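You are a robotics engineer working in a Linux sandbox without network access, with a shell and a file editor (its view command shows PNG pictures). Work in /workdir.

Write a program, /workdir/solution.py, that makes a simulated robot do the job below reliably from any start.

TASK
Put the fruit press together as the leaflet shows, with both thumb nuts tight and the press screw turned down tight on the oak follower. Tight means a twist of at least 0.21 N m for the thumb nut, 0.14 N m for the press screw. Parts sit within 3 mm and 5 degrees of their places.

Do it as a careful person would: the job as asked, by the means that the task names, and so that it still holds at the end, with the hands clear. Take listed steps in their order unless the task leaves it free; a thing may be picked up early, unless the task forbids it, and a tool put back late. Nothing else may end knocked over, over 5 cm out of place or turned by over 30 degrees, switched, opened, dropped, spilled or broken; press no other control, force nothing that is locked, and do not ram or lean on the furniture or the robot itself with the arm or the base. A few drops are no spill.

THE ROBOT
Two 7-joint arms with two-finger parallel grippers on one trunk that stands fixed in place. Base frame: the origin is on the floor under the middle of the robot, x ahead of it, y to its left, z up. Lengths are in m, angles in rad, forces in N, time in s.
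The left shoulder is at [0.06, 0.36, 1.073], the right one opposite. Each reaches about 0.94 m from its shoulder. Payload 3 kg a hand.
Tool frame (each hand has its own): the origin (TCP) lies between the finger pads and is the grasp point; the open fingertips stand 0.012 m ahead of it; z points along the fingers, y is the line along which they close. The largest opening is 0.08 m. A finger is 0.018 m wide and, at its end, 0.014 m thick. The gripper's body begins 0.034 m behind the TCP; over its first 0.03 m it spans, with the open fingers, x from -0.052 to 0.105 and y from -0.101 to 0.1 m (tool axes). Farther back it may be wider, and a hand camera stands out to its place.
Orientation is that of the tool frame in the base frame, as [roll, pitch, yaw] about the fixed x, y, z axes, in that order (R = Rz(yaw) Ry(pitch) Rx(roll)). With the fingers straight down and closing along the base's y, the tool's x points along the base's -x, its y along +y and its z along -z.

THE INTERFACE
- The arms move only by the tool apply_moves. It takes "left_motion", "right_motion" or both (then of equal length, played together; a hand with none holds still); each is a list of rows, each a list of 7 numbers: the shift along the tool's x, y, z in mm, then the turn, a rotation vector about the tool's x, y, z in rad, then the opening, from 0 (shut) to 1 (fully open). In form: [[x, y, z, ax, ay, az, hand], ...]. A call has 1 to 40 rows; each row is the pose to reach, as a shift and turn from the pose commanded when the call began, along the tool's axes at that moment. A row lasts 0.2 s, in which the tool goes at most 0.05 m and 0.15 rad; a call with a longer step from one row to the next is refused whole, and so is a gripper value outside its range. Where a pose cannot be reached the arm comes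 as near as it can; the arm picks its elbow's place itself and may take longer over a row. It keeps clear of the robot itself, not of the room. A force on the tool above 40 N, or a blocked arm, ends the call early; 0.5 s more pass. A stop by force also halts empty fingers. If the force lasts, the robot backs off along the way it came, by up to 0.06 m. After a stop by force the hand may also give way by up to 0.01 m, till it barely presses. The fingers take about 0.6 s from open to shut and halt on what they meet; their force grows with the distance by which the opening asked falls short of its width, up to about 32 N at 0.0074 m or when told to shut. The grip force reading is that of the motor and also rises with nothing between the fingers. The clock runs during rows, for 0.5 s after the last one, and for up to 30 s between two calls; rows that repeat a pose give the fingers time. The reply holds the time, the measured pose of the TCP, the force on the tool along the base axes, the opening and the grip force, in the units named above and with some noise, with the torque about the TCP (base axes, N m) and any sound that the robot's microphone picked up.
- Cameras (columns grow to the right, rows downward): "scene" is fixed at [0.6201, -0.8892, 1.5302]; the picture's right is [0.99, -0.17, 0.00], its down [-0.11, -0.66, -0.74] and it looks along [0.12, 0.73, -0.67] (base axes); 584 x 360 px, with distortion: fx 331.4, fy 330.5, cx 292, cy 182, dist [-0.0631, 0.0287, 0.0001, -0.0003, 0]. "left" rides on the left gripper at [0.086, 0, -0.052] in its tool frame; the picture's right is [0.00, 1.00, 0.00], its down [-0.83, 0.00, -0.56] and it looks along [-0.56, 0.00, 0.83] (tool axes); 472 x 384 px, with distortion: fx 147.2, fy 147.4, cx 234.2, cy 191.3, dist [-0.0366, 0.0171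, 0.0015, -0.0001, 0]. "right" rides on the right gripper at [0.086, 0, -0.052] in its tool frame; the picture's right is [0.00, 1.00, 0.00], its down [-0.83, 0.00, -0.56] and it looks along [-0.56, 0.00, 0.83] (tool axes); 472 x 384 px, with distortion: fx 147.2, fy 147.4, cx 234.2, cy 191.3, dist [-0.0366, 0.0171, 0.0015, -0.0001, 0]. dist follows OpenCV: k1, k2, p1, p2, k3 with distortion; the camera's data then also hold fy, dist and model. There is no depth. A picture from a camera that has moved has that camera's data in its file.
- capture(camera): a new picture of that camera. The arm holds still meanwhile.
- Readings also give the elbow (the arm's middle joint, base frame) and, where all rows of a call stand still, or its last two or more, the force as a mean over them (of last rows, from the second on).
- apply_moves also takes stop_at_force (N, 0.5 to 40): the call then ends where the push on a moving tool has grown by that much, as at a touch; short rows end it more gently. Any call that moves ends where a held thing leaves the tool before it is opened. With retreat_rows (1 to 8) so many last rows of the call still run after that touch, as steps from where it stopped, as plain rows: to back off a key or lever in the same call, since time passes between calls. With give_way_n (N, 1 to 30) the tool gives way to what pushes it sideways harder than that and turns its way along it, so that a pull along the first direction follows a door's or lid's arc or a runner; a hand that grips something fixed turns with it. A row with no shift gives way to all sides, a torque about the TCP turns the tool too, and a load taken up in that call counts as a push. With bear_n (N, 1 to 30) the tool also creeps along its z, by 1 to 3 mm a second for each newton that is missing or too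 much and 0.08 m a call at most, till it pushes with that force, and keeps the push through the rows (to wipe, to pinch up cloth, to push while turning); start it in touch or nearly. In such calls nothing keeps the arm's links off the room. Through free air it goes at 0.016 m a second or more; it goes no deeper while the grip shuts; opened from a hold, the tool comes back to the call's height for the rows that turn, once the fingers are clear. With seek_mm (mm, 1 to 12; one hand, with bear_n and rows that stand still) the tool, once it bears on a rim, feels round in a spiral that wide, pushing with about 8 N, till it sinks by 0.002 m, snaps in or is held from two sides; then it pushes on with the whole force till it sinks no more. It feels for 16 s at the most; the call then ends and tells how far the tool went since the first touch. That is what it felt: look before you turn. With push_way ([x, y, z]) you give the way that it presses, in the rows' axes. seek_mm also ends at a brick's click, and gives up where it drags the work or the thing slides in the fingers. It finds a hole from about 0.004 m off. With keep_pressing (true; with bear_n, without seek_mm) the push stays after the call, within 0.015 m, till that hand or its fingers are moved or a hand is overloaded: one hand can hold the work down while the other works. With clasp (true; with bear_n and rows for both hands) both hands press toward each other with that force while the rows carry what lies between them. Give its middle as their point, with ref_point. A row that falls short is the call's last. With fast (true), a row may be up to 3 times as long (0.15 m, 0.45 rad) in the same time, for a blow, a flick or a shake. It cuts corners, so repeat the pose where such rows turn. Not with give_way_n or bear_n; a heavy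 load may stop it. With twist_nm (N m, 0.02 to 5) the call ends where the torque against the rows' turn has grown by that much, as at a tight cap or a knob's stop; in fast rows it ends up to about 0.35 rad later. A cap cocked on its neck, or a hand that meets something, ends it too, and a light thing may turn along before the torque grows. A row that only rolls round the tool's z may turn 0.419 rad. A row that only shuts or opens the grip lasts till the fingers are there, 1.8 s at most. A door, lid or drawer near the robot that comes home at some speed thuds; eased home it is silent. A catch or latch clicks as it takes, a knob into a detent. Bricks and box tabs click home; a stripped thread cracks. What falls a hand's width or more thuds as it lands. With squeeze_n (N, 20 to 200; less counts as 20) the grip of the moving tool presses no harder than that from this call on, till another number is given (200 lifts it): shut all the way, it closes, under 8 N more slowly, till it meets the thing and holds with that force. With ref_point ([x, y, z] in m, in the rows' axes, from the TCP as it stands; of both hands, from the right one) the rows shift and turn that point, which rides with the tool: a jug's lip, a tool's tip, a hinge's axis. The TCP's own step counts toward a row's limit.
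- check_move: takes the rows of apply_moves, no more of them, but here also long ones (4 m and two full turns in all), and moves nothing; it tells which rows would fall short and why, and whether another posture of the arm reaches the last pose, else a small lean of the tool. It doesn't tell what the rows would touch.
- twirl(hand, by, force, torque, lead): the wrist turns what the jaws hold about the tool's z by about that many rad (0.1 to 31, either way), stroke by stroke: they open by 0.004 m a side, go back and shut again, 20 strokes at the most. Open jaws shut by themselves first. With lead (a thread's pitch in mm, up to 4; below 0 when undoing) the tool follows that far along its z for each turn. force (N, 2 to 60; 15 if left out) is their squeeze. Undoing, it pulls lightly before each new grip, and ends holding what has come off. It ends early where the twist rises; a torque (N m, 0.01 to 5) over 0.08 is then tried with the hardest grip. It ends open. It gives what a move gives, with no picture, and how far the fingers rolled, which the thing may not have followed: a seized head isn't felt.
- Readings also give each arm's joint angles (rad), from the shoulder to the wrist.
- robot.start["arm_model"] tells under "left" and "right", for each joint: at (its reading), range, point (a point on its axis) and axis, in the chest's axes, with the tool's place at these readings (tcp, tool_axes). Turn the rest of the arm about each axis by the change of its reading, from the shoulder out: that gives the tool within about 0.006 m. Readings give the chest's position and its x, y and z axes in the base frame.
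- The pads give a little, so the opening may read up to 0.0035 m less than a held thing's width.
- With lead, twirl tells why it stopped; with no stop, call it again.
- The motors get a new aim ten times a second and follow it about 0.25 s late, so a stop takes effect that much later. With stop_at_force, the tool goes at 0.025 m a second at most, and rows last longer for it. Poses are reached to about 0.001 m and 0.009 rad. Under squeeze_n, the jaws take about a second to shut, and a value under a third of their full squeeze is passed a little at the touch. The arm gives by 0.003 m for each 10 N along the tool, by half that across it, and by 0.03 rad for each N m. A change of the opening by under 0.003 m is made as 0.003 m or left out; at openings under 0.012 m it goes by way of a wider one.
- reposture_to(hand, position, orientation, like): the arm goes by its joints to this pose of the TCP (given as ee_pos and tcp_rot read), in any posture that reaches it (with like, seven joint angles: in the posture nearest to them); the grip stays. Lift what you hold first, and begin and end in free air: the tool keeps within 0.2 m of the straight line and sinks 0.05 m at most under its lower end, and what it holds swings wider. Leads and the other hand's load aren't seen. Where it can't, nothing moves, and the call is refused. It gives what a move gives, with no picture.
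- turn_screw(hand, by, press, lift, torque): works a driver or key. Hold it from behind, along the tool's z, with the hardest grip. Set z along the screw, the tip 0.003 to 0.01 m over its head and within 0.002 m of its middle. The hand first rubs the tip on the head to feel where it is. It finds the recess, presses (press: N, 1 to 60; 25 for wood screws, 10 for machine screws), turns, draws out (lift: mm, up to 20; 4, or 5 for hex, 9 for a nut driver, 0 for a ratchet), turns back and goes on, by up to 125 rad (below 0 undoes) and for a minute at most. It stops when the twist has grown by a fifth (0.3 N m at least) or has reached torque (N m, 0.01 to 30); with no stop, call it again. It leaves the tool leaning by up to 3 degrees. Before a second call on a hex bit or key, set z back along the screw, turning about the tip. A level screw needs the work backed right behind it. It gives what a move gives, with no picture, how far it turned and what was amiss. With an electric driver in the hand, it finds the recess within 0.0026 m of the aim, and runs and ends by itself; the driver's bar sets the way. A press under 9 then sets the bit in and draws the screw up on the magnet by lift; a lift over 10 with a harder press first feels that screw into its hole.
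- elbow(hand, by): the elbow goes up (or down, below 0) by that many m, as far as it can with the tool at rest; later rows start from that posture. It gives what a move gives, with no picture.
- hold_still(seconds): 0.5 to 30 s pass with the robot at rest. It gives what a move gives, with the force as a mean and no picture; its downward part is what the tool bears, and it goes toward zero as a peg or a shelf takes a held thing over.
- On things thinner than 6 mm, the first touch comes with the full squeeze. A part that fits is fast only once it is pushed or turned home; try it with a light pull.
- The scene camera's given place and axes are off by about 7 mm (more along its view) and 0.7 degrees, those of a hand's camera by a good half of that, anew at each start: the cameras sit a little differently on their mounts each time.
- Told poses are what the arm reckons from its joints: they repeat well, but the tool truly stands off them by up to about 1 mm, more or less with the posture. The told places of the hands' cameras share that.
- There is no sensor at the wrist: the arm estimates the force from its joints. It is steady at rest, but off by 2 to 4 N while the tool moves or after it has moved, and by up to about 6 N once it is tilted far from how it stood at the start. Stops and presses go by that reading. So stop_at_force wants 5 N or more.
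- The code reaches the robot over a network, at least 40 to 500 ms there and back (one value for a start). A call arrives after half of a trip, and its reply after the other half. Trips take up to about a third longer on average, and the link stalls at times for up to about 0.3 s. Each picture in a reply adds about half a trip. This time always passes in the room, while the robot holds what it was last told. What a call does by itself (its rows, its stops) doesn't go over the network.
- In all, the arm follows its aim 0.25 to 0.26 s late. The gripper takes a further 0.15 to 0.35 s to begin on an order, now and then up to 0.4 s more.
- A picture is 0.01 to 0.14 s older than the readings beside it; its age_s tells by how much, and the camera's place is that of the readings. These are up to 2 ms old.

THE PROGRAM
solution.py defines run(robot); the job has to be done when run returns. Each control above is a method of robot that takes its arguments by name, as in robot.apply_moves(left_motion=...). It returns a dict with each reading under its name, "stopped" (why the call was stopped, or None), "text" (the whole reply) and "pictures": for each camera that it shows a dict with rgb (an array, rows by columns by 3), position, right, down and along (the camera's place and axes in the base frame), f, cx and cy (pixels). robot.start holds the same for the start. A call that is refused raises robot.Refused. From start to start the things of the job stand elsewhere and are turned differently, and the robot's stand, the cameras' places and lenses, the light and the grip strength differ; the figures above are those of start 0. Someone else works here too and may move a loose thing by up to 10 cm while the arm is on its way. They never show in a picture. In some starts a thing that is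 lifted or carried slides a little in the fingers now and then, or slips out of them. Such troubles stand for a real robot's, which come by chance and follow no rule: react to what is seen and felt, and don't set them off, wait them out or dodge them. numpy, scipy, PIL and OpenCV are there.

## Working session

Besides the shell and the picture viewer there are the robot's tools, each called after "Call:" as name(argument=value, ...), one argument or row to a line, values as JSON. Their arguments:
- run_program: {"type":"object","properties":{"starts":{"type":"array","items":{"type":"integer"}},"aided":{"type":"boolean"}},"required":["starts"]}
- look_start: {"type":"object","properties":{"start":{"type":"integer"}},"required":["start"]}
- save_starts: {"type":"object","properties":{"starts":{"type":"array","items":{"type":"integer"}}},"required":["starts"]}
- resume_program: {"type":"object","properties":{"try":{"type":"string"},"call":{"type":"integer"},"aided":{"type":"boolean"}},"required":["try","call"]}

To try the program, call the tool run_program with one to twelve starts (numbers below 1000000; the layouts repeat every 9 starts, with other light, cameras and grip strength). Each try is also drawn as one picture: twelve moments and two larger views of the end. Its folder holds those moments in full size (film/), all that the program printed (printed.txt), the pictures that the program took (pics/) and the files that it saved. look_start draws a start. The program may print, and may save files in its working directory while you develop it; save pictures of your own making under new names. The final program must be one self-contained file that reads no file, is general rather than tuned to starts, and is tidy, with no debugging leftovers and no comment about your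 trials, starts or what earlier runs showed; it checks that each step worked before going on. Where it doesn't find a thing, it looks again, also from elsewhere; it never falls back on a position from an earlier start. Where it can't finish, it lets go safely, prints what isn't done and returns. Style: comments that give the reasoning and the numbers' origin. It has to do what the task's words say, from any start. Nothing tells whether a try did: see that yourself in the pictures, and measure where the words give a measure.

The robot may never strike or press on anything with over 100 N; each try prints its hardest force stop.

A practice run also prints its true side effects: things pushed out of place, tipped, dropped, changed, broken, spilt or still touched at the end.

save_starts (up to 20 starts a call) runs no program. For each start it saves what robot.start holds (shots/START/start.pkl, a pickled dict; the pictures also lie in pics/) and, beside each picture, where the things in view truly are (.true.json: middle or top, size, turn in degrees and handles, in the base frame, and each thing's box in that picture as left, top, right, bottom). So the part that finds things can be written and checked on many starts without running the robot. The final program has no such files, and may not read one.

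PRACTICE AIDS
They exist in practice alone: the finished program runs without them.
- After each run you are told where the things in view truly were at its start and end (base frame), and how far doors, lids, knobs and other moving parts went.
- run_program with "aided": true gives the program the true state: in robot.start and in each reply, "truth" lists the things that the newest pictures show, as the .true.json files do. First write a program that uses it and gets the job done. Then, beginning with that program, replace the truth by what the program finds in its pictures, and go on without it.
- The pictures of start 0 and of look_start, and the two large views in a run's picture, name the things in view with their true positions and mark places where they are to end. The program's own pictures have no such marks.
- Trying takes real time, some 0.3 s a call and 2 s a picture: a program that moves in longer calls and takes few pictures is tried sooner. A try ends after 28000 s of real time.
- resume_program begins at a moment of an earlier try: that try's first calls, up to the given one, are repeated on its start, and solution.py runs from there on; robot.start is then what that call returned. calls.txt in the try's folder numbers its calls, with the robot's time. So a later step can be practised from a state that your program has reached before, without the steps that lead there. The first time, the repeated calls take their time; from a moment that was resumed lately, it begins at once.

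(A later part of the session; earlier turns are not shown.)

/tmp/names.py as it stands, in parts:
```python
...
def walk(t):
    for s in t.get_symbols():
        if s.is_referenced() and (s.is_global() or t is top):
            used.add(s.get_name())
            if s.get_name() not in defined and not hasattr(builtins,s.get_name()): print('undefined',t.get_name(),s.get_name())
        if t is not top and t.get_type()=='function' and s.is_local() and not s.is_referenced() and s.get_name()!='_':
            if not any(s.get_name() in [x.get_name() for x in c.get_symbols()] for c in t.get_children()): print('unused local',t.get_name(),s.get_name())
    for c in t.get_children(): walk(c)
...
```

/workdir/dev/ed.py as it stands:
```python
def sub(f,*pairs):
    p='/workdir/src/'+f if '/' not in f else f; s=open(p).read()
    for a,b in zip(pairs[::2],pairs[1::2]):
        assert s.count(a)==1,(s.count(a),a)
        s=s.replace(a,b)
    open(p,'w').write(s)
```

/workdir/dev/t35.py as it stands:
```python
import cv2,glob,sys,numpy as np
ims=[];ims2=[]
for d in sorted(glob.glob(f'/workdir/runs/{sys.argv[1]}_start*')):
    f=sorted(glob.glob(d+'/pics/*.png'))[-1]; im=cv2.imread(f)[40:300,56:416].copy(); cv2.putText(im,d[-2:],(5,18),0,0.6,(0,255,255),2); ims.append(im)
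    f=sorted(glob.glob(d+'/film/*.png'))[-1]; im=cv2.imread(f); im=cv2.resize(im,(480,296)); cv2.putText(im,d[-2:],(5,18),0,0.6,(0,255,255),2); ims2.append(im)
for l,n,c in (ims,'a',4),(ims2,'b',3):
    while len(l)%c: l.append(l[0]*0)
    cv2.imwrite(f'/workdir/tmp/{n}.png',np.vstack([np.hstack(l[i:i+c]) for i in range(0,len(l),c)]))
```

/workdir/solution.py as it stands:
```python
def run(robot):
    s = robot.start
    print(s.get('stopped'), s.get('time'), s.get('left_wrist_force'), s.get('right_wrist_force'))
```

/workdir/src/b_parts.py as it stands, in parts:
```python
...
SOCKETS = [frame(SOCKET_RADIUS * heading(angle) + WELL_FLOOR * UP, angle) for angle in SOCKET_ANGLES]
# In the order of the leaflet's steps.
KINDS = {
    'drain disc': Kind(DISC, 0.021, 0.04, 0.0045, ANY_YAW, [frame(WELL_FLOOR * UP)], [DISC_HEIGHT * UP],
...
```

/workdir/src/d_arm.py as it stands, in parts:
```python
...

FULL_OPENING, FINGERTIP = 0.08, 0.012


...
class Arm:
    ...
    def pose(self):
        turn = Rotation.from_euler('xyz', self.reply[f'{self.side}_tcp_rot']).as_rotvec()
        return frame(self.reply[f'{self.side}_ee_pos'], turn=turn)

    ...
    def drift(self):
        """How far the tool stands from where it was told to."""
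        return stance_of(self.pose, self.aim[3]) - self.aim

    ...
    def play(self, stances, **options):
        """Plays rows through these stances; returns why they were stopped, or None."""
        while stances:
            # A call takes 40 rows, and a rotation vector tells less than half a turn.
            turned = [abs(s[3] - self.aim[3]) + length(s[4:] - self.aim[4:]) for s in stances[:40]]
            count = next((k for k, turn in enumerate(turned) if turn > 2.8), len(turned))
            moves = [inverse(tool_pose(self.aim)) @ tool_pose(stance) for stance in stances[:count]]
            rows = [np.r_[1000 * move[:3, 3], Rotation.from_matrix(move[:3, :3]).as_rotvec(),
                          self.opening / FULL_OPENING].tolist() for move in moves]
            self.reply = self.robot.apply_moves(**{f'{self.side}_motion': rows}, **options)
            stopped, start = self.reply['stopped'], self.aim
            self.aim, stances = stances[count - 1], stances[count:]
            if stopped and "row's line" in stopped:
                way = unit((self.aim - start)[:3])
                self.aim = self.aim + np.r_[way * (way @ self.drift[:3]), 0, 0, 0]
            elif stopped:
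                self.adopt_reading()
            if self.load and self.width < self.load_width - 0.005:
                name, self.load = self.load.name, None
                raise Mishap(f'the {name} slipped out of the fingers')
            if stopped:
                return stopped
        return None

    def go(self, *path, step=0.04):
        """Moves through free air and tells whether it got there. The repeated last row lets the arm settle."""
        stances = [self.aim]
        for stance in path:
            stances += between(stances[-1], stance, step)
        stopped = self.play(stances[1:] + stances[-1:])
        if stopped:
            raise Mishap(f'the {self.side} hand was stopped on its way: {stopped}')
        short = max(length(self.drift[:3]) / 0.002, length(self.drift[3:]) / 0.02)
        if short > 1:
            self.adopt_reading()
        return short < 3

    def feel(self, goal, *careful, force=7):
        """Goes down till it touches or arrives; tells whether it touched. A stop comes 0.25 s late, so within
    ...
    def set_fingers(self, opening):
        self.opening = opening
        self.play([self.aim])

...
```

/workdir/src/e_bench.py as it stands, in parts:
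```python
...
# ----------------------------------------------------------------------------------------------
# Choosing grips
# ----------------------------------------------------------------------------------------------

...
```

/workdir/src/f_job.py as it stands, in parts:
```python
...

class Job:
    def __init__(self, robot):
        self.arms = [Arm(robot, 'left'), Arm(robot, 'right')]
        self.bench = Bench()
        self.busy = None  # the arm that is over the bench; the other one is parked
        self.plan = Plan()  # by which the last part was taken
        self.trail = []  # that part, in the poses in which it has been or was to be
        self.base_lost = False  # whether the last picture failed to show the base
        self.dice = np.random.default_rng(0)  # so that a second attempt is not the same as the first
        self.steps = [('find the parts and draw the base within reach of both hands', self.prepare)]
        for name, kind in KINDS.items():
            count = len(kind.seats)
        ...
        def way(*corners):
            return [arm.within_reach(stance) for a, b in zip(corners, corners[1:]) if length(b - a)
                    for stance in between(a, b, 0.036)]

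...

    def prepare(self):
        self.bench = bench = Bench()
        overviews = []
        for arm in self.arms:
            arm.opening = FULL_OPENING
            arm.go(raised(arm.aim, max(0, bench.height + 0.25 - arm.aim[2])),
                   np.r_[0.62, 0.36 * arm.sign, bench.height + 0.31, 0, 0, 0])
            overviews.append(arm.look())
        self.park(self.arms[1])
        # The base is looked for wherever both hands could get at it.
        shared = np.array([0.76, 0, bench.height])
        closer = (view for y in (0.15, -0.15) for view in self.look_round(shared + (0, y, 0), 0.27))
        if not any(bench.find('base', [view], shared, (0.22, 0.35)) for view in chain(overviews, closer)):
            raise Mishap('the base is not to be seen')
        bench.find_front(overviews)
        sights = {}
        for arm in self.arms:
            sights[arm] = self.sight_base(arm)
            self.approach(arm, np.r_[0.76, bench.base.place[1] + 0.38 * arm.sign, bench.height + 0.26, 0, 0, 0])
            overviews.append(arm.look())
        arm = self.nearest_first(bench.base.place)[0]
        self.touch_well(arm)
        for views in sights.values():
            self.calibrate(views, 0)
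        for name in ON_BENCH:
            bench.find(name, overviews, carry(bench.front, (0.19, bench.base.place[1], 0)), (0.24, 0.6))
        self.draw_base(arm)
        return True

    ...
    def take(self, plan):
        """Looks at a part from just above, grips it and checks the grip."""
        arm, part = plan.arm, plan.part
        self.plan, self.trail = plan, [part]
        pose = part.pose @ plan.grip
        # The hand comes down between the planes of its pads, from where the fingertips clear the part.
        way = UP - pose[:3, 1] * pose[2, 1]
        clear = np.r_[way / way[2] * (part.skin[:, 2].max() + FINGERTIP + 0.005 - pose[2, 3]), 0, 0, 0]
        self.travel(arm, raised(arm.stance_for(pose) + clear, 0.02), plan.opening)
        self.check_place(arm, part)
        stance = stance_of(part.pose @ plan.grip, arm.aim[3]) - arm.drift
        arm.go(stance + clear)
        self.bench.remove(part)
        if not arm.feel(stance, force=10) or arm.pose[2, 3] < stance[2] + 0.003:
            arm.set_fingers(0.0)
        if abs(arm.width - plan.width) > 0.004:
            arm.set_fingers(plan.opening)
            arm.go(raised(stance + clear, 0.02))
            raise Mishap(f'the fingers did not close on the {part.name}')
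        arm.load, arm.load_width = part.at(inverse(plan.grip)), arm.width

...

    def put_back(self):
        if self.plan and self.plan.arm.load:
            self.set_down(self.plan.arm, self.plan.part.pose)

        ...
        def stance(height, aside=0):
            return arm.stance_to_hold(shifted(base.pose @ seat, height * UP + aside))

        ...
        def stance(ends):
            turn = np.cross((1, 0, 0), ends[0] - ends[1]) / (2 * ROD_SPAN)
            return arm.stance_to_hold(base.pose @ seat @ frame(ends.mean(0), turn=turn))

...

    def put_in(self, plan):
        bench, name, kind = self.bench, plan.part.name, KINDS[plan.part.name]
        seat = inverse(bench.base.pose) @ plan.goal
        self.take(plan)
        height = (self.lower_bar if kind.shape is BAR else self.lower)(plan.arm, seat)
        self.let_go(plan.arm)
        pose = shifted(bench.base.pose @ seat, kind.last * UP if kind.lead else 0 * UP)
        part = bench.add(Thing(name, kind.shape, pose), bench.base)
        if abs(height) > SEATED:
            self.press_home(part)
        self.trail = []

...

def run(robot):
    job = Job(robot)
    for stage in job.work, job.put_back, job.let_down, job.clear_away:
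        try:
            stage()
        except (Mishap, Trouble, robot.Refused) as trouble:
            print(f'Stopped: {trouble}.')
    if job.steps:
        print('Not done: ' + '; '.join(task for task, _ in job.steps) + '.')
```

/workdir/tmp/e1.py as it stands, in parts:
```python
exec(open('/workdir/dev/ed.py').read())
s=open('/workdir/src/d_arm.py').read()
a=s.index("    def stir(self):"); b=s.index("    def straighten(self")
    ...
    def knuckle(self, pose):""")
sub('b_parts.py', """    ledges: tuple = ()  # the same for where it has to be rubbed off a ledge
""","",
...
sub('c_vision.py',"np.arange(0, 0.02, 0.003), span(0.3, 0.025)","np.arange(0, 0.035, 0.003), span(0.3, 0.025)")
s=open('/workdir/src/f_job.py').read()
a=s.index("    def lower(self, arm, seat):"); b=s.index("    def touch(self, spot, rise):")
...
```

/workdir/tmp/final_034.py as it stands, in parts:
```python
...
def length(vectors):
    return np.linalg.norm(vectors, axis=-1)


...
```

Call:
resume_program(
  try="034_start62",
  call=169,
  aided=true,
)

```text
start 62: the program ran to its end; ended at 380 s after 0 calls; force stops 1, the hardest at 45 N; side effects: none; picture: runs/041_start62/film.png
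truly, at the start (base frame, m): press base middle [0.807, 0.118, 0.843], turned -78.0 degrees; pierced drain disc middle [0.854, 0.593, 0.748], turned -104.0 degrees; basket stave middle [0.587, 0.35, 0.8], turned -75.0 degrees; basket stave middle [0.603, 0.29, 0.8], turned -75.0 degrees; basket stave middle [0.637, 0.363, 0.8], turned -75.0 degrees; basket stave middle [0.653, 0.303, 0.8], turned -75.0 degrees; basket stave middle [0.688, 0.376, 0.8], turned -75.0 degrees; basket stave middle [0.703, 0.316, 0.8], turned -75.0 degrees; basket stave middle [0.711, -0.115, 0.8], turned -101.0 degrees; basket stave middle [0.698, -0.176, 0.8], turned -101.0 degrees; basket stave middle [0.762, -0.125, 0.8], turned -101.0 degrees; basket stave middle [0.749, -0.186, 0.8], turned -101.0 degrees; basket stave middle [0.813, -0.136, 0.8], turned -101.0 degrees; black hoop middle [0.848, 0.404, 0.75], turned -84.0 degrees; oak follower middle [0.92, -0.119, 0.799], turned -83.0 degrees; red crossbar middle [0.819, -0.279, 0.753], turned 9.0 degrees
truly, at the end (base frame, m): press base middle [0.665, 0.103, 0.843], turned -75.0 degrees; pierced drain disc middle [0.678, 0.108, 0.778], turned -163.0 degrees; basket stave middle [0.69, 0.172, 0.822], turned -9.0 degrees; basket stave middle [0.623, 0.073, 0.822], turned -58.0 degrees; basket stave middle [0.742, 0.087, 0.822], turned -107.0 degrees; basket stave middle [0.722, 0.057, 0.822], turned -140.0 degrees; basket stave middle [0.743, 0.125, 0.822], turned -75.0 degrees; basket stave middle [0.723, 0.156, 0.822], turned -41.0 degrees; basket stave middle [0.687, 0.042, 0.822], turned -173.0 degrees; basket stave middle [0.698, -0.175, 0.8], turned -101.0 degrees; basket stave middle [0.652, 0.168, 0.822], turned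 -157.0 degrees; basket stave middle [0.749, -0.185, 0.8], turned -101.0 degrees; basket stave middle [0.651, 0.047, 0.822], turned 154.0 degrees; black hoop middle [0.848, 0.404, 0.75], turned -84.0 degrees; oak follower middle [0.92, -0.119, 0.799], turned -83.0 degrees; red crossbar middle [0.819, -0.279, 0.753], turned 9.0 degrees
None 380.2 [0.8, 0.7, -0.3] [-0.6, -0.3, 1.1]
```

Call:
resume_program(
  try="034_start62",
  call=161,
  aided=true,
)

```text
start 62: the program ran to its end; ended at 362 s after 0 calls; force stops 1, the hardest at 45 N; side effects: none; picture: runs/042_start62/film.png
truly, at the start (base frame, m): press base middle [0.807, 0.118, 0.843], turned -78.0 degrees; pierced drain disc middle [0.854, 0.593, 0.748], turned -104.0 degrees; basket stave middle [0.587, 0.35, 0.8], turned -75.0 degrees; basket stave middle [0.603, 0.29, 0.8], turned -75.0 degrees; basket stave middle [0.637, 0.363, 0.8], turned -75.0 degrees; basket stave middle [0.653, 0.303, 0.8], turned -75.0 degrees; basket stave middle [0.688, 0.376, 0.8], turned -75.0 degrees; basket stave middle [0.703, 0.316, 0.8], turned -75.0 degrees; basket stave middle [0.711, -0.115, 0.8], turned -101.0 degrees; basket stave middle [0.698, -0.176, 0.8], turned -101.0 degrees; basket stave middle [0.762, -0.125, 0.8], turned -101.0 degrees; basket stave middle [0.749, -0.186, 0.8], turned -101.0 degrees; basket stave middle [0.813, -0.136, 0.8], turned -101.0 degrees; black hoop middle [0.848, 0.404, 0.75], turned -84.0 degrees; oak follower middle [0.92, -0.119, 0.799], turned -83.0 degrees; red crossbar middle [0.819, -0.279, 0.753], turned 9.0 degrees
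truly, at the end (base frame, m): press base middle [0.665, 0.103, 0.843], turned -75.0 degrees; pierced drain disc middle [0.678, 0.108, 0.778], turned -163.0 degrees; basket stave middle [0.69, 0.172, 0.822], turned -9.0 degrees; basket stave middle [0.623, 0.073, 0.822], turned -58.0 degrees; basket stave middle [0.742, 0.087, 0.822], turned -107.0 degrees; basket stave middle [0.722, 0.057, 0.822], turned -140.0 degrees; basket stave middle [0.743, 0.125, 0.822], turned -75.0 degrees; basket stave middle [0.723, 0.156, 0.822], turned -41.0 degrees; basket stave middle [0.687, 0.042, 0.822], turned -173.0 degrees; basket stave middle [0.698, -0.175, 0.801], turned -101.0 degrees; basket stave middle [0.652, 0.168, 0.822], turned -157.0 degrees; basket stave middle [0.749, -0.185, 0.8], turned -101.0 degrees; basket stave middle [0.811, -0.134, 0.801], turned -102.0 degrees; black hoop middle [0.848, 0.404, 0.75], turned -84.0 degrees; oak follower middle [0.92, -0.119, 0.799], turned -83.0 degrees; red crossbar middle [0.819, -0.279, 0.753], turned 9.0 degrees
stopped in row 1 (right hand): the force on the tool passed its limit at 45 N (the readings are from after the stop); the commanded pose is now the measured one 362.0 [0.1, 0.1, -0.9] [-1.0, -2.2, 1.3]
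```

```bash
cd /workdir; cat > /tmp/e.py <<'EOF'
exec(open('/workdir/dev/ed.py').read())
sub('b_parts.py',
"""# In the order of the leaflet's steps.
""","""# In the order of the leaflet's steps. The heights follow from the sizes above: a socket is 0.0185 m deep,
# a rod stands 0.1055 m over its post, and so on. The fingers open by 6 to 10 mm a side, which is more than
# the pictures' error and still fits between neighbours.
""")
sub('d_arm.py',
"""FULL_OPENING, FINGERTIP = 0.08, 0.012
""","""FULL_OPENING, FINGERTIP = 0.08, 0.012  # from the gripper's data; the tips stand so far ahead of the TCP
""",
"""            if stopped and "row's line" in stopped:
""","""            # After a touch the robot keeps its aim on the rows' line; after any other stop, where the tool is.
            if stopped and "row's line" in stopped:
""",
"""            if self.load and self.width < self.load_width - 0.005:
""","""            # The pads give by 0.0035 m at most, so fingers that have closed further are empty.
            if self.load and self.width < self.load_width - 0.005:
""",
"""        short = max(length(self.drift[:3]) / 0.002, length(self.drift[3:]) / 0.02)
""","""        # In units of twice what the arm misses a pose by as a rule, 0.001 m and 0.009 rad.
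        short = max(length(self.drift[:3]) / 0.002, length(self.drift[3:]) / 0.02)
""")
sub('e_bench.py',
"""# Choosing grips
""","""# Choosing grips. What does not reach or would touch is ruled out; the weights only rank the rest.
""")
sub('f_job.py',
"""class Job:
    def __init__""",'''class Job:
    """The steps of the assembly. One arm works at a time, so the two never meet."""

    def __init__''',
"""    def prepare(self):
""",'''    def prepare(self):
        """Finds the base, calibrates both cameras on it, finds the other parts, and draws the base nearer.

        From 0.3 m over the bench, each of the wide hand cameras takes in its half of it.
        """
''',
"""        if not arm.feel(stance, force=10) or arm.pose[2, 3] < stance[2] + 0.003:
            arm.set_fingers(0.0)
""","""        # Fingers that are held up early stand on the part, and stay open. Shut, they tell its width to 0.0035 m.
        if not arm.feel(stance, force=10) or arm.pose[2, 3] < stance[2] + 0.003:
            arm.set_fingers(0.0)
""",
"""    def put_back(self):
""",'''    def put_back(self):
        """Returns a part that is still in hand after a mishap to where it was taken."""
''',
"""    def put_in(self, plan):
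""",'''    def put_in(self, plan):
        """Takes a part to its seat. If it is let go short of that, the fingers feel whether it has got there."""
''',
"""def run(robot):
""",'''def run(robot):
    """Does the job as far as it can be done, and leaves the hands empty and clear either way."""
''')
EOF
python3 /tmp/e.py; awk 'length > 120 {print FILENAME":"FNR": "length}' src/*.py; dev/build.sh final; python3 - <<'EOF'
import ast
def code(p):
    t=ast.parse(open(p).read())
    for n in ast.walk(t):
        if isinstance(n,(ast.Module,ast.FunctionDef,ast.ClassDef)) and ast.get_docstring(n) is not None: n.body=n.body[1:]
    return ast.dump(t)
print('same code as the build tried on 60-71:',code('/workdir/solution.py')==code('/workdir/tmp/final_034.py'))
EOF
grep -n -i -E "open\(|pickle|truth|debug|trial|/workdir|print\(" solution.py; cp solution.py tmp/final_043.py
```

```text
2073 solution.py
same code as the build tried on 60-71: True
1499:                    print(f'{task}: {mishap}')
2071:            print(f'Stopped: {trouble}.')
2073:        print('Not done: ' + '; '.join(task for task, _ in job.steps) + '.')
```

Call:
run_program(
  starts=[72,73,74,75,76,77,78,79,80,81,82,83],
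)

```text
start 72: the program ran to its end; ended at 1298 s after 363 calls; force stops 0; side effects: none; picture: runs/043_start72/film.png
truly, at the start (base frame, m): press base middle [0.753, -0.043, 0.843], turned -81.0 degrees; pierced drain disc middle [0.91, 0.425, 0.748], turned -96.0 degrees; basket stave middle [0.627, 0.289, 0.8], turned -99.0 degrees; basket stave middle [0.616, 0.228, 0.8], turned -99.0 degrees; basket stave middle [0.678, 0.281, 0.8], turned -99.0 degrees; basket stave middle [0.668, 0.22, 0.8], turned -99.0 degrees; basket stave middle [0.729, 0.272, 0.8], turned -99.0 degrees; basket stave middle [0.719, 0.211, 0.8], turned -99.0 degrees; basket stave middle [0.631, -0.271, 0.8], turned -84.0 degrees; basket stave middle [0.638, -0.333, 0.8], turned -84.0 degrees; basket stave middle [0.683, -0.266, 0.8], turned -84.0 degrees; basket stave middle [0.689, -0.327, 0.8], turned -84.0 degrees; basket stave middle [0.734, -0.26, 0.8], turned -84.0 degrees; black hoop middle [0.88, 0.216, 0.75], turned -91.0 degrees; oak follower middle [0.87, -0.297, 0.799], turned -83.0 degrees; red crossbar middle [0.838, -0.424, 0.753], turned 0.0 degrees
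truly, at the end (base frame, m): press base middle [0.654, -0.032, 0.843], turned -75.0 degrees; basket stave middle [0.731, -0.048, 0.822], turned -108.0 degrees; basket stave middle [0.679, 0.037, 0.822], turned -9.0 degrees; basket stave middle [0.612, -0.062, 0.822], turned -59.0 degrees; basket stave middle [0.642, 0.032, 0.822], turned -157.0 degrees; basket stave middle [0.639, -0.088, 0.822], turned -26.0 degrees; basket stave middle [0.676, -0.094, 0.822], turned 7.0 degrees; basket stave middle [0.732, -0.011, 0.822], turned -75.0 degrees; basket stave middle [0.603, -0.026, 0.823], turned -91.0 degrees; basket stave middle [0.713, 0.021, 0.822], turned -42.0 degrees; basket stave middle [0.614, 0.009, 0.822], turned -124.0 degrees; basket stave middle [0.71, -0.079, 0.822], turned -140.0 degrees; black hoop middle [0.669, -0.029, 0.868], turned -58.0 degrees; oak follower middle [0.668, -0.028, 0.847], turned -23.0 degrees; red crossbar middle [0.669, -0.027, 0.925], turned 105.0 degrees; spacer sleeve middle [0.7, -0.148, 0.876], turned -132.0 degrees

start 73: the program ran to its end; ended at 1603 s after 424 calls; force stops 0; side effects: none; picture: runs/043_start73/film.png
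truly, at the start (base frame, m): press base middle [0.758, 0.123, 0.843], turned -84.0 degrees; pierced drain disc middle [0.754, 0.598, 0.748], turned -82.0 degrees; basket stave middle [0.567, 0.366, 0.8], turned -59.0 degrees; basket stave middle [0.599, 0.313, 0.8], turned -59.0 degrees; basket stave middle [0.612, 0.393, 0.8], turned -59.0 degrees; basket stave middle [0.644, 0.34, 0.8], turned -59.0 degrees; basket stave middle [0.656, 0.42, 0.8], turned -59.0 degrees; basket stave middle [0.688, 0.367, 0.8], turned -59.0 degrees; basket stave middle [0.696, -0.116, 0.8], turned -74.0 degrees; basket stave middle [0.713, -0.176, 0.8], turned -74.0 degrees; basket stave middle [0.746, -0.102, 0.8], turned -74.0 degrees; basket stave middle [0.763, -0.162, 0.8], turned -74.0 degrees; basket stave middle [0.796, -0.088, 0.8], turned -74.0 degrees; black hoop middle [0.832, 0.403, 0.75], turned -82.0 degrees; oak follower middle [0.912, -0.121, 0.799], turned -79.0 degrees; red crossbar middle [0.882, -0.241, 0.753], turned 5.0 degrees
truly, at the end (base frame, m): press base middle [0.647, 0.109, 0.843], turned -85.0 degrees; basket stave middle [0.727, 0.115, 0.823], turned -84.0 degrees; basket stave middle [0.623, 0.057, 0.822], turned -36.0 degrees; basket stave middle [0.6, 0.086, 0.822], turned -69.0 degrees; basket stave middle [0.714, 0.15, 0.822], turned -52.0 degrees; basket stave middle [0.719, 0.079, 0.822], turned -118.0 degrees; basket stave middle [0.693, 0.052, 0.822], turned -151.0 degrees; basket stave middle [0.658, 0.044, 0.822], turned 177.0 degrees; black hoop middle [0.661, 0.11, 0.868], turned -137.0 degrees; oak follower middle [0.662, 0.11, 0.847], turned -60.0 degrees; red crossbar middle [0.661, 0.111, 0.925], turned -85.0 degrees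; spacer sleeve middle [0.651, 0.235, 0.876], turned -123.0 degrees; spacer sleeve middle [0.672, -0.015, 0.876], turned -138.0 degrees; thumb nut middle [0.651, 0.235, 0.938], turned -74.0 degrees; thumb nut middle [0.672, -0.014, 0.938], turned 139.0 degrees; press screw middle [0.661, 0.111, 0.956], turned -109.0 degrees
put in stave 3 of 11: the stave slipped out of the fingers
put in follower 1 of 1: the follower has been moved
put in press screw 1 of 1: the press screw slipped out of the fingers

start 74: the program ran to its end; ended at 1301 s after 369 calls; force stops 0; side effects: none; picture: runs/043_start74/film.png
truly, at the start (base frame, m): press base middle [0.804, 0.026, 0.843], turned -98.0 degrees; pierced drain disc middle [0.839, 0.467, 0.748], turned -77.0 degrees; basket stave middle [0.615, 0.343, 0.8], turned -107.0 degrees; basket stave middle [0.598, 0.283, 0.8], turned -107.0 degrees; basket stave middle [0.665, 0.328, 0.8], turned -107.0 degrees; basket stave middle [0.648, 0.269, 0.8], turned -107.0 degrees; basket stave middle [0.715, 0.313, 0.8], turned -107.0 degrees; basket stave middle [0.697, 0.254, 0.8], turned -107.0 degrees; basket stave middle [0.657, -0.208, 0.8], turned -85.0 degrees; basket stave middle [0.662, -0.27, 0.8], turned -85.0 degrees; basket stave middle [0.709, -0.204, 0.8], turned -85.0 degrees; basket stave middle [0.714, -0.266, 0.8], turned -85.0 degrees; basket stave middle [0.761, -0.2, 0.8], turned -85.0 degrees; black hoop middle [0.857, 0.306, 0.75], turned -86.0 degrees; oak follower middle [0.91, -0.221, 0.799], turned -94.0 degrees; red crossbar middle [0.878, -0.343, 0.753], turned 9.0 degrees
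truly, at the end (base frame, m): press base middle [0.665, 0.01, 0.843], turned -106.0 degrees; basket stave middle [0.722, -0.043, 0.822], turned -139.0 degrees; basket stave middle [0.613, 0.006, 0.822], turned -90.0 degrees; basket stave middle [0.651, -0.054, 0.822], turned -24.0 degrees; basket stave middle [0.623, -0.03, 0.822], turned -57.0 degrees; basket stave middle [0.688, 0.072, 0.822], turned -8.0 degrees; basket stave middle [0.688, -0.059, 0.822], turned -172.0 degrees; basket stave middle [0.623, 0.042, 0.822], turned -122.0 degrees; basket stave middle [0.742, -0.012, 0.822], turned -106.0 degrees; basket stave middle [0.651, 0.066, 0.822], turned -155.0 degrees; basket stave middle [0.742, 0.025, 0.822], turned -73.0 degrees; black hoop middle [0.679, 0.006, 0.867], turned -104.0 degrees; oak follower middle [0.679, 0.006, 0.847], turned -5.0 degrees; red crossbar middle [0.679, 0.007, 0.925], turned -106.0 degrees; spacer sleeve middle [0.644, -0.114, 0.876], turned -159.0 degrees; spacer sleeve middle [0.714, 0.126, 0.876], turned -125.0 degrees

start 75: the program ran to its end; ended at 1379 s after 390 calls; force stops 0; side effects: none; picture: runs/043_start75/film.png
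truly, at the start (base frame, m): press base middle [0.814, -0.13, 0.843], turned -95.0 degrees; pierced drain disc middle [0.942, 0.291, 0.748], turned -99.0 degrees; basket stave middle [0.664, 0.158, 0.8], turned -97.0 degrees; basket stave middle [0.657, 0.096, 0.8], turned -97.0 degrees; basket stave middle [0.715, 0.152, 0.8], turned -97.0 degrees; basket stave middle [0.708, 0.09, 0.8], turned -97.0 degrees; basket stave middle [0.767, 0.146, 0.8], turned -97.0 degrees; basket stave middle [0.76, 0.084, 0.8], turned -97.0 degrees; basket stave middle [0.62, -0.374, 0.8], turned -100.0 degrees; basket stave middle [0.609, -0.435, 0.8], turned -100.0 degrees; basket stave middle [0.671, -0.383, 0.8], turned -100.0 degrees; basket stave middle [0.66, -0.444, 0.8], turned -100.0 degrees; basket stave middle [0.722, -0.393, 0.8], turned -100.0 degrees; black hoop middle [0.897, 0.11, 0.75], turned -97.0 degrees; oak follower middle [0.867, -0.418, 0.799], turned -96.0 degrees; red crossbar middle [0.698, -0.532, 0.753], turned -7.0 degrees
truly, at the end (base frame, m): press base middle [0.643, -0.106, 0.843], turned -94.0 degrees; basket stave middle [0.593, -0.121, 0.822], turned -77.0 degrees; basket stave middle [0.643, -0.171, 0.822], turned -11.0 degrees; basket stave middle [0.611, -0.154, 0.822], turned -44.0 degrees; basket stave middle [0.652, -0.041, 0.822], turned 5.0 degrees; basket stave middle [0.688, -0.049, 0.822], turned -29.0 degrees; basket stave middle [0.617, -0.054, 0.822], turned 37.0 degrees; basket stave middle [0.711, -0.146, 0.822], turned -126.0 degrees; basket stave middle [0.723, -0.111, 0.822], turned -94.0 degrees; basket stave middle [0.681, -0.169, 0.822], turned -159.0 degrees; basket stave middle [0.595, -0.084, 0.822], turned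 -109.0 degrees; basket stave middle [0.715, -0.074, 0.822], turned -61.0 degrees; black hoop middle [0.658, -0.106, 0.867], turned -115.0 degrees; oak follower middle [0.657, -0.107, 0.847], turned -69.0 degrees; red crossbar middle [0.658, -0.107, 0.925], turned 86.0 degrees; spacer sleeve middle [0.665, 0.019, 0.876], turned -147.0 degrees
put in thumb nut 2 of 2: the thumb nut slipped out of the fingers

start 76: the program ran to its end; ended at 1248 s after 338 calls; force stops 0; side effects: none; picture: runs/043_start76/film.png
truly, at the start (base frame, m): press base middle [0.765, 0.011, 0.843], turned -79.0 degrees; pierced drain disc middle [0.849, 0.514, 0.748], turned -107.0 degrees; basket stave middle [0.611, 0.319, 0.8], turned -82.0 degrees; basket stave middle [0.62, 0.258, 0.8], turned -82.0 degrees; basket stave middle [0.662, 0.327, 0.8], turned -82.0 degrees; basket stave middle [0.671, 0.265, 0.8], turned -82.0 degrees; basket stave middle [0.714, 0.334, 0.8], turned -82.0 degrees; basket stave middle [0.723, 0.273, 0.8], turned -82.0 degrees; basket stave middle [0.652, -0.209, 0.8], turned -83.0 degrees; basket stave middle [0.659, -0.27, 0.8], turned -83.0 degrees; basket stave middle [0.704, -0.202, 0.8], turned -83.0 degrees; basket stave middle [0.711, -0.264, 0.8], turned -83.0 degrees; basket stave middle [0.755, -0.196, 0.8], turned -83.0 degrees; black hoop middle [0.873, 0.304, 0.75], turned -95.0 degrees; oak follower middle [0.86, -0.212, 0.799], turned -83.0 degrees; red crossbar middle [0.772, -0.336, 0.753], turned 8.0 degrees
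truly, at the end (base frame, m): press base middle [0.662, 0.003, 0.843], turned -77.0 degrees; basket stave middle [0.619, -0.025, 0.822], turned -61.0 degrees; basket stave middle [0.682, -0.059, 0.822], turned 5.0 degrees; basket stave middle [0.741, 0.021, 0.822], turned -77.0 degrees; basket stave middle [0.645, -0.052, 0.822], turned -28.0 degrees; basket stave middle [0.739, -0.016, 0.822], turned -110.0 degrees; basket stave middle [0.69, 0.071, 0.822], turned -12.0 degrees; basket stave middle [0.717, -0.046, 0.822], turned -143.0 degrees; basket stave middle [0.611, 0.011, 0.822], turned -94.0 degrees; basket stave middle [0.722, 0.053, 0.822], turned -45.0 degrees; basket stave middle [0.653, 0.068, 0.822], turned -159.0 degrees; black hoop middle [0.676, 0.006, 0.867], turned -114.0 degrees; oak follower middle [0.676, 0.006, 0.847], turned -25.0 degrees; red crossbar middle [0.676, 0.006, 0.925], turned 103.0 degrees; spacer sleeve middle [0.703, -0.116, 0.876], turned -138.0 degrees; thumb nut middle [0.704, -0.116, 0.938], turned -63.0 degrees

start 77: the program ran to its end; ended at 1688 s after 400 calls; force stops 0; side effects: none; picture: runs/043_start77/film.png
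truly, at the start (base frame, m): press base middle [0.779, -0.075, 0.843], turned -103.0 degrees; pierced drain disc middle [0.908, 0.369, 0.748], turned -105.0 degrees; basket stave middle [0.633, 0.207, 0.8], turned -83.0 degrees; basket stave middle [0.64, 0.146, 0.8], turned -83.0 degrees; basket stave middle [0.684, 0.213, 0.8], turned -83.0 degrees; basket stave middle [0.692, 0.152, 0.8], turned -83.0 degrees; basket stave middle [0.736, 0.219, 0.8], turned -83.0 degrees; basket stave middle [0.743, 0.158, 0.8], turned -83.0 degrees; basket stave middle [0.635, -0.312, 0.8], turned -96.0 degrees; basket stave middle [0.628, -0.374, 0.8], turned -96.0 degrees; basket stave middle [0.686, -0.318, 0.8], turned -96.0 degrees; basket stave middle [0.679, -0.38, 0.8], turned -96.0 degrees; basket stave middle [0.738, -0.324, 0.8], turned -96.0 degrees; black hoop middle [0.883, 0.201, 0.75], turned -88.0 degrees; oak follower middle [0.913, -0.334, 0.799], turned -92.0 degrees; red crossbar middle [0.798, -0.454, 0.753], turned -3.0 degrees
truly, at the end (base frame, m): press base middle [0.67, -0.066, 0.843], turned -107.0 degrees; basket stave middle [0.655, -0.13, 0.822], turned -26.0 degrees; basket stave middle [0.747, -0.09, 0.822], turned -107.0 degrees; basket stave middle [0.628, -0.105, 0.822], turned -58.0 degrees; basket stave middle [0.658, -0.01, 0.822], turned 23.0 degrees; basket stave middle [0.618, -0.069, 0.822], turned -91.0 degrees; basket stave middle [0.694, -0.005, 0.822], turned -9.0 degrees; basket stave middle [0.726, -0.121, 0.822], turned -140.0 degrees; basket stave middle [0.747, -0.053, 0.822], turned -75.0 degrees; basket stave middle [0.629, -0.033, 0.822], turned -124.0 degrees; basket stave middle [0.692, -0.136, 0.822], turned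 -173.0 degrees; black hoop middle [0.684, -0.071, 0.867], turned -60.0 degrees; oak follower middle [0.684, -0.071, 0.847], turned -49.0 degrees; red crossbar middle [0.684, -0.071, 0.925], turned 73.0 degrees; spacer sleeve middle [0.646, -0.19, 0.876], turned -145.0 degrees; spacer sleeve middle [0.722, 0.049, 0.876], turned -142.0 degrees
put in stave 6 of 11: the stave slipped out of the fingers
tighten thumb nut 1 of 2: the thumb nut is not tight on its seat
tighten thumb nut 2 of 2: the thumb nut is not tight on its seat
tighten thumb nut 2 of 2: the thumb nut is not tight on its seat

start 78: the program ran to its end; ended at 1471 s after 383 calls; force stops 0; side effects: none; picture: runs/043_start78/film.png
truly, at the start (base frame, m): press base middle [0.773, -0.078, 0.843], turned -95.0 degrees; pierced drain disc middle [0.908, 0.356, 0.748], turned -85.0 degrees; basket stave middle [0.664, 0.262, 0.8], turned -102.0 degrees; basket stave middle [0.651, 0.202, 0.8], turned -102.0 degrees; basket stave middle [0.715, 0.252, 0.8], turned -102.0 degrees; basket stave middle [0.702, 0.191, 0.8], turned -102.0 degrees; basket stave middle [0.766, 0.241, 0.8], turned -102.0 degrees; basket stave middle [0.753, 0.18, 0.8], turned -102.0 degrees; basket stave middle [0.661, -0.289, 0.8], turned -90.0 degrees; basket stave middle [0.66, -0.351, 0.8], turned -90.0 degrees; basket stave middle [0.713, -0.289, 0.8], turned -90.0 degrees; basket stave middle [0.712, -0.351, 0.8], turned -90.0 degrees; basket stave middle [0.765, -0.289, 0.8], turned -90.0 degrees; black hoop middle [0.904, 0.181, 0.75], turned -92.0 degrees; oak follower middle [0.869, -0.316, 0.799], turned -88.0 degrees; red crossbar middle [0.856, -0.448, 0.753], turned -1.0 degrees
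truly, at the end (base frame, m): press base middle [0.673, -0.065, 0.843], turned -94.0 degrees; basket stave middle [0.623, -0.081, 0.822], turned -77.0 degrees; basket stave middle [0.674, -0.131, 0.822], turned -12.0 degrees; basket stave middle [0.641, -0.113, 0.822], turned -44.0 degrees; basket stave middle [0.683, -0.001, 0.823], turned -176.0 degrees; basket stave middle [0.719, -0.008, 0.822], turned -28.0 degrees; basket stave middle [0.648, -0.014, 0.822], turned 37.0 degrees; basket stave middle [0.741, -0.106, 0.822], turned -126.0 degrees; basket stave middle [0.754, -0.07, 0.822], turned -93.0 degrees; basket stave middle [0.712, -0.128, 0.822], turned -160.0 degrees; basket stave middle [0.626, -0.044, 0.822], turned -110.0 degrees; basket stave middle [0.746, -0.034, 0.822], turned -60.0 degrees; black hoop middle [0.687, -0.067, 0.868], turned -93.0 degrees; oak follower middle [0.688, -0.066, 0.847], turned -62.0 degrees; red crossbar middle [0.687, -0.066, 0.925], turned -94.0 degrees; spacer sleeve middle [0.68, -0.191, 0.876], turned -116.0 degrees
tighten thumb nut 2 of 2: the thumb nut is not tight on its seat
tighten thumb nut 2 of 2: the thumb nut is not tight on its seat

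start 79: the program ran to its end; ended at 1348 s after 370 calls; force stops 0; side effects: none; picture: runs/043_start79/film.png
truly, at the start (base frame, m): press base middle [0.74, -0.011, 0.843], turned -92.0 degrees; pierced drain disc middle [0.892, 0.417, 0.748], turned -84.0 degrees; basket stave middle [0.632, 0.252, 0.8], turned -76.0 degrees; basket stave middle [0.647, 0.191, 0.8], turned -76.0 degrees; basket stave middle [0.683, 0.264, 0.8], turned -76.0 degrees; basket stave middle [0.697, 0.204, 0.8], turned -76.0 degrees; basket stave middle [0.733, 0.276, 0.8], turned -76.0 degrees; basket stave middle [0.748, 0.216, 0.8], turned -76.0 degrees; basket stave middle [0.621, -0.216, 0.8], turned -91.0 degrees; basket stave middle [0.62, -0.278, 0.8], turned -91.0 degrees; basket stave middle [0.673, -0.217, 0.8], turned -91.0 degrees; basket stave middle [0.672, -0.279, 0.8], turned -91.0 degrees; basket stave middle [0.725, -0.218, 0.8], turned -91.0 degrees; black hoop middle [0.922, 0.246, 0.75], turned -82.0 degrees; oak follower middle [0.828, -0.247, 0.799], turned -84.0 degrees; red crossbar middle [0.783, -0.412, 0.753], turned 3.0 degrees
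truly, at the end (base frame, m): press base middle [0.66, -0.017, 0.843], turned -94.0 degrees; basket stave middle [0.628, -0.064, 0.822], turned -45.0 degrees; basket stave middle [0.67, 0.048, 0.822], turned 5.0 degrees; basket stave middle [0.61, -0.032, 0.822], turned -78.0 degrees; basket stave middle [0.66, -0.082, 0.822], turned -12.0 degrees; basket stave middle [0.727, -0.058, 0.822], turned -127.0 degrees; basket stave middle [0.731, 0.013, 0.823], turned -62.0 degrees; basket stave middle [0.74, -0.023, 0.822], turned -94.0 degrees; basket stave middle [0.697, -0.08, 0.822], turned -160.0 degrees; basket stave middle [0.612, 0.005, 0.822], turned -111.0 degrees; basket stave middle [0.635, 0.035, 0.822], turned -143.0 degrees; black hoop middle [0.674, -0.019, 0.868], turned -98.0 degrees; oak follower middle [0.674, -0.018, 0.847], turned -89.0 degrees; red crossbar middle [0.675, -0.018, 0.925], turned 86.0 degrees; spacer sleeve middle [0.683, 0.107, 0.876], turned -131.0 degrees; spacer sleeve middle [0.665, -0.143, 0.876], turned -116.0 degrees
tighten thumb nut 1 of 2: the thumb nut is not tight on its seat
tighten thumb nut 2 of 2: the thumb nut is not tight on its seat

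start 80: the program ran to its end; ended at 1397 s after 392 calls; force stops 0; side effects: none; picture: runs/043_start80/film.png
truly, at the start (base frame, m): press base middle [0.807, 0.118, 0.843], turned -78.0 degrees; pierced drain disc middle [0.854, 0.593, 0.748], turned -104.0 degrees; basket stave middle [0.587, 0.35, 0.8], turned -75.0 degrees; basket stave middle [0.603, 0.29, 0.8], turned -75.0 degrees; basket stave middle [0.637, 0.363, 0.8], turned -75.0 degrees; basket stave middle [0.653, 0.303, 0.8], turned -75.0 degrees; basket stave middle [0.688, 0.376, 0.8], turned -75.0 degrees; basket stave middle [0.703, 0.316, 0.8], turned -75.0 degrees; basket stave middle [0.711, -0.115, 0.8], turned -101.0 degrees; basket stave middle [0.698, -0.176, 0.8], turned -101.0 degrees; basket stave middle [0.762, -0.125, 0.8], turned -101.0 degrees; basket stave middle [0.749, -0.186, 0.8], turned -101.0 degrees; basket stave middle [0.813, -0.136, 0.8], turned -101.0 degrees; black hoop middle [0.848, 0.404, 0.75], turned -84.0 degrees; oak follower middle [0.92, -0.119, 0.799], turned -83.0 degrees; red crossbar middle [0.819, -0.279, 0.753], turned 9.0 degrees
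truly, at the end (base frame, m): press base middle [0.656, 0.101, 0.843], turned -74.0 degrees; basket stave middle [0.714, 0.155, 0.822], turned -42.0 degrees; basket stave middle [0.613, 0.07, 0.822], turned -58.0 degrees; basket stave middle [0.713, 0.055, 0.822], turned -140.0 degrees; basket stave middle [0.733, 0.086, 0.822], turned -107.0 degrees; basket stave middle [0.733, 0.123, 0.822], turned -74.0 degrees; basket stave middle [0.678, 0.04, 0.822], turned -173.0 degrees; basket stave middle [0.643, 0.166, 0.822], turned -155.0 degrees; basket stave middle [0.604, 0.106, 0.822], turned -91.0 degrees; basket stave middle [0.641, 0.046, 0.822], turned 155.0 degrees; black hoop middle [0.67, 0.105, 0.868], turned -114.0 degrees; oak follower middle [0.671, 0.105, 0.847], turned -22.0 degrees; red crossbar middle [0.67, 0.105, 0.925], turned 106.0 degrees; spacer sleeve middle [0.703, -0.015, 0.876], turned -141.0 degrees; thumb nut middle [0.636, 0.226, 0.938], turned -94.0 degrees; thumb nut middle [0.703, -0.015, 0.938], turned -50.0 degrees
put in stave 9 of 11: the stave slipped out of the fingers
put in sleeve 1 of 2: the sleeve slipped out of the fingers

start 81: the program ran to its end; ended at 1269 s after 355 calls; force stops 0; side effects: none; picture: runs/043_start81/film.png
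truly, at the start (base frame, m): press base middle [0.753, -0.043, 0.843], turned -81.0 degrees; pierced drain disc middle [0.91, 0.425, 0.748], turned -96.0 degrees; basket stave middle [0.627, 0.29, 0.8], turned -99.0 degrees; basket stave middle [0.616, 0.228, 0.8], turned -99.0 degrees; basket stave middle [0.678, 0.281, 0.8], turned -99.0 degrees; basket stave middle [0.668, 0.22, 0.8], turned -99.0 degrees; basket stave middle [0.729, 0.273, 0.8], turned -99.0 degrees; basket stave middle [0.719, 0.211, 0.8], turned -99.0 degrees; basket stave middle [0.631, -0.271, 0.8], turned -84.0 degrees; basket stave middle [0.638, -0.333, 0.8], turned -84.0 degrees; basket stave middle [0.683, -0.265, 0.8], turned -84.0 degrees; basket stave middle [0.689, -0.327, 0.8], turned -84.0 degrees; basket stave middle [0.734, -0.26, 0.8], turned -84.0 degrees; black hoop middle [0.88, 0.216, 0.75], turned -91.0 degrees; oak follower middle [0.87, -0.297, 0.799], turned -83.0 degrees; red crossbar middle [0.838, -0.424, 0.753], turned 0.0 degrees
truly, at the end (base frame, m): press base middle [0.653, -0.032, 0.843], turned -75.0 degrees; basket stave middle [0.73, -0.048, 0.822], turned -108.0 degrees; basket stave middle [0.678, 0.036, 0.823], turned -10.0 degrees; basket stave middle [0.61, -0.062, 0.822], turned -59.0 degrees; basket stave middle [0.641, 0.033, 0.822], turned -156.0 degrees; basket stave middle [0.638, -0.087, 0.822], turned -26.0 degrees; basket stave middle [0.674, -0.093, 0.822], turned 7.0 degrees; basket stave middle [0.73, -0.011, 0.822], turned -75.0 degrees; basket stave middle [0.601, -0.026, 0.822], turned -92.0 degrees; basket stave middle [0.711, 0.021, 0.822], turned -42.0 degrees; basket stave middle [0.708, -0.079, 0.822], turned -141.0 degrees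; black hoop middle [0.667, -0.028, 0.868], turned -77.0 degrees; oak follower middle [0.667, -0.028, 0.847], turned -23.0 degrees; red crossbar middle [0.667, -0.028, 0.925], turned 105.0 degrees; spacer sleeve middle [0.698, -0.149, 0.876], turned -134.0 degrees; thumb nut middle [0.635, 0.093, 0.938], turned -21.0 degrees

start 82: the program ran to its end; ended at 1512 s after 444 calls; force stops 0; side effects: none; picture: runs/043_start82/film.png
truly, at the start (base frame, m): press base middle [0.758, 0.123, 0.843], turned -84.0 degrees; pierced drain disc middle [0.754, 0.598, 0.748], turned -82.0 degrees; basket stave middle [0.567, 0.366, 0.8], turned -59.0 degrees; basket stave middle [0.599, 0.313, 0.8], turned -59.0 degrees; basket stave middle [0.612, 0.393, 0.8], turned -59.0 degrees; basket stave middle [0.644, 0.34, 0.8], turned -59.0 degrees; basket stave middle [0.656, 0.42, 0.8], turned -59.0 degrees; basket stave middle [0.688, 0.367, 0.8], turned -59.0 degrees; basket stave middle [0.696, -0.116, 0.8], turned -74.0 degrees; basket stave middle [0.713, -0.176, 0.8], turned -74.0 degrees; basket stave middle [0.746, -0.102, 0.8], turned -74.0 degrees; basket stave middle [0.763, -0.162, 0.8], turned -74.0 degrees; basket stave middle [0.796, -0.088, 0.8], turned -74.0 degrees; black hoop middle [0.832, 0.403, 0.75], turned -82.0 degrees; oak follower middle [0.912, -0.121, 0.799], turned -79.0 degrees; red crossbar middle [0.882, -0.241, 0.753], turned 5.0 degrees
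truly, at the end (base frame, m): press base middle [0.649, 0.109, 0.843], turned -85.0 degrees; basket stave middle [0.722, 0.079, 0.822], turned -118.0 degrees; basket stave middle [0.625, 0.056, 0.822], turned -36.0 degrees; basket stave middle [0.716, 0.151, 0.822], turned -52.0 degrees; basket stave middle [0.602, 0.086, 0.822], turned -69.0 degrees; basket stave middle [0.729, 0.116, 0.822], turned 95.0 degrees; basket stave middle [0.696, 0.052, 0.822], turned -150.0 degrees; basket stave middle [0.649, 0.174, 0.822], turned 13.0 degrees; basket stave middle [0.661, 0.044, 0.822], turned 177.0 degrees; black hoop middle [0.664, 0.109, 0.867], turned 178.0 degrees; oak follower middle [0.664, 0.11, 0.847], turned -29.0 degrees; red crossbar middle [0.664, 0.109, 0.925], turned -85.0 degrees; spacer sleeve middle [0.653, 0.234, 0.876], turned -123.0 degrees; spacer sleeve middle [0.675, -0.015, 0.876], turned -137.0 degrees; thumb nut middle [0.653, 0.234, 0.938], turned -77.0 degrees; thumb nut middle [0.675, -0.015, 0.938], turned 156.0 degrees
put in stave 1 of 11: the stave slipped out of the fingers
put in hoop 1 of 1: the hoop has been moved

start 83: the program ran to its end; ended at 1293 s after 377 calls; force stops 0; side effects: none; picture: runs/043_start83/film.png
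truly, at the start (base frame, m): press base middle [0.804, 0.026, 0.843], turned -98.0 degrees; pierced drain disc middle [0.838, 0.467, 0.748], turned -77.0 degrees; basket stave middle [0.615, 0.343, 0.8], turned -107.0 degrees; basket stave middle [0.598, 0.284, 0.8], turned -107.0 degrees; basket stave middle [0.665, 0.328, 0.8], turned -107.0 degrees; basket stave middle [0.648, 0.269, 0.8], turned -107.0 degrees; basket stave middle [0.715, 0.313, 0.8], turned -107.0 degrees; basket stave middle [0.697, 0.254, 0.8], turned -107.0 degrees; basket stave middle [0.657, -0.208, 0.8], turned -85.0 degrees; basket stave middle [0.662, -0.27, 0.8], turned -85.0 degrees; basket stave middle [0.709, -0.204, 0.8], turned -85.0 degrees; basket stave middle [0.714, -0.266, 0.8], turned -85.0 degrees; basket stave middle [0.761, -0.2, 0.8], turned -85.0 degrees; black hoop middle [0.857, 0.306, 0.75], turned -86.0 degrees; oak follower middle [0.91, -0.221, 0.799], turned -94.0 degrees; red crossbar middle [0.878, -0.343, 0.753], turned 9.0 degrees
truly, at the end (base frame, m): press base middle [0.666, 0.011, 0.843], turned -107.0 degrees; basket stave middle [0.723, -0.043, 0.822], turned -139.0 degrees; basket stave middle [0.614, 0.008, 0.822], turned -90.0 degrees; basket stave middle [0.652, -0.052, 0.822], turned -25.0 degrees; basket stave middle [0.624, -0.028, 0.822], turned -57.0 degrees; basket stave middle [0.689, 0.072, 0.822], turned -9.0 degrees; basket stave middle [0.689, -0.058, 0.822], turned -172.0 degrees; basket stave middle [0.743, -0.011, 0.822], turned -106.0 degrees; basket stave middle [0.653, 0.067, 0.822], turned -156.0 degrees; basket stave middle [0.742, 0.025, 0.823], turned -73.0 degrees; black hoop middle [0.68, 0.007, 0.868], turned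 -105.0 degrees; oak follower middle [0.68, 0.007, 0.847], turned -6.0 degrees; red crossbar middle [0.68, 0.007, 0.925], turned -107.0 degrees; spacer sleeve middle [0.645, -0.112, 0.876], turned -145.0 degrees; spacer sleeve middle [0.716, 0.127, 0.876], turned -128.0 degrees; thumb nut middle [0.644, -0.113, 0.938], turned -115.0 degrees
```

```bash
cd /workdir; python3 dev/t35.py 043; cmp solution.py tmp/final_043.py && cmp solution.py runs/043_start83/solution.py && echo "solution.py is the file that was tried"; grep -l -E "Not done|Stopped" runs/043_*/printed.txt; grep -c slipped runs/043_*/printed.txt
```

```text
solution.py is the file that was tried
runs/043_start72/printed.txt:0
runs/043_start73/printed.txt:2
runs/043_start74/printed.txt:0
runs/043_start75/printed.txt:1
runs/043_start76/printed.txt:0
runs/043_start77/printed.txt:1
runs/043_start78/printed.txt:0
runs/043_start79/printed.txt:0
runs/043_start80/printed.txt:2
runs/043_start81/printed.txt:0
runs/043_start82/printed.txt:1
runs/043_start83/printed.txt:0
```

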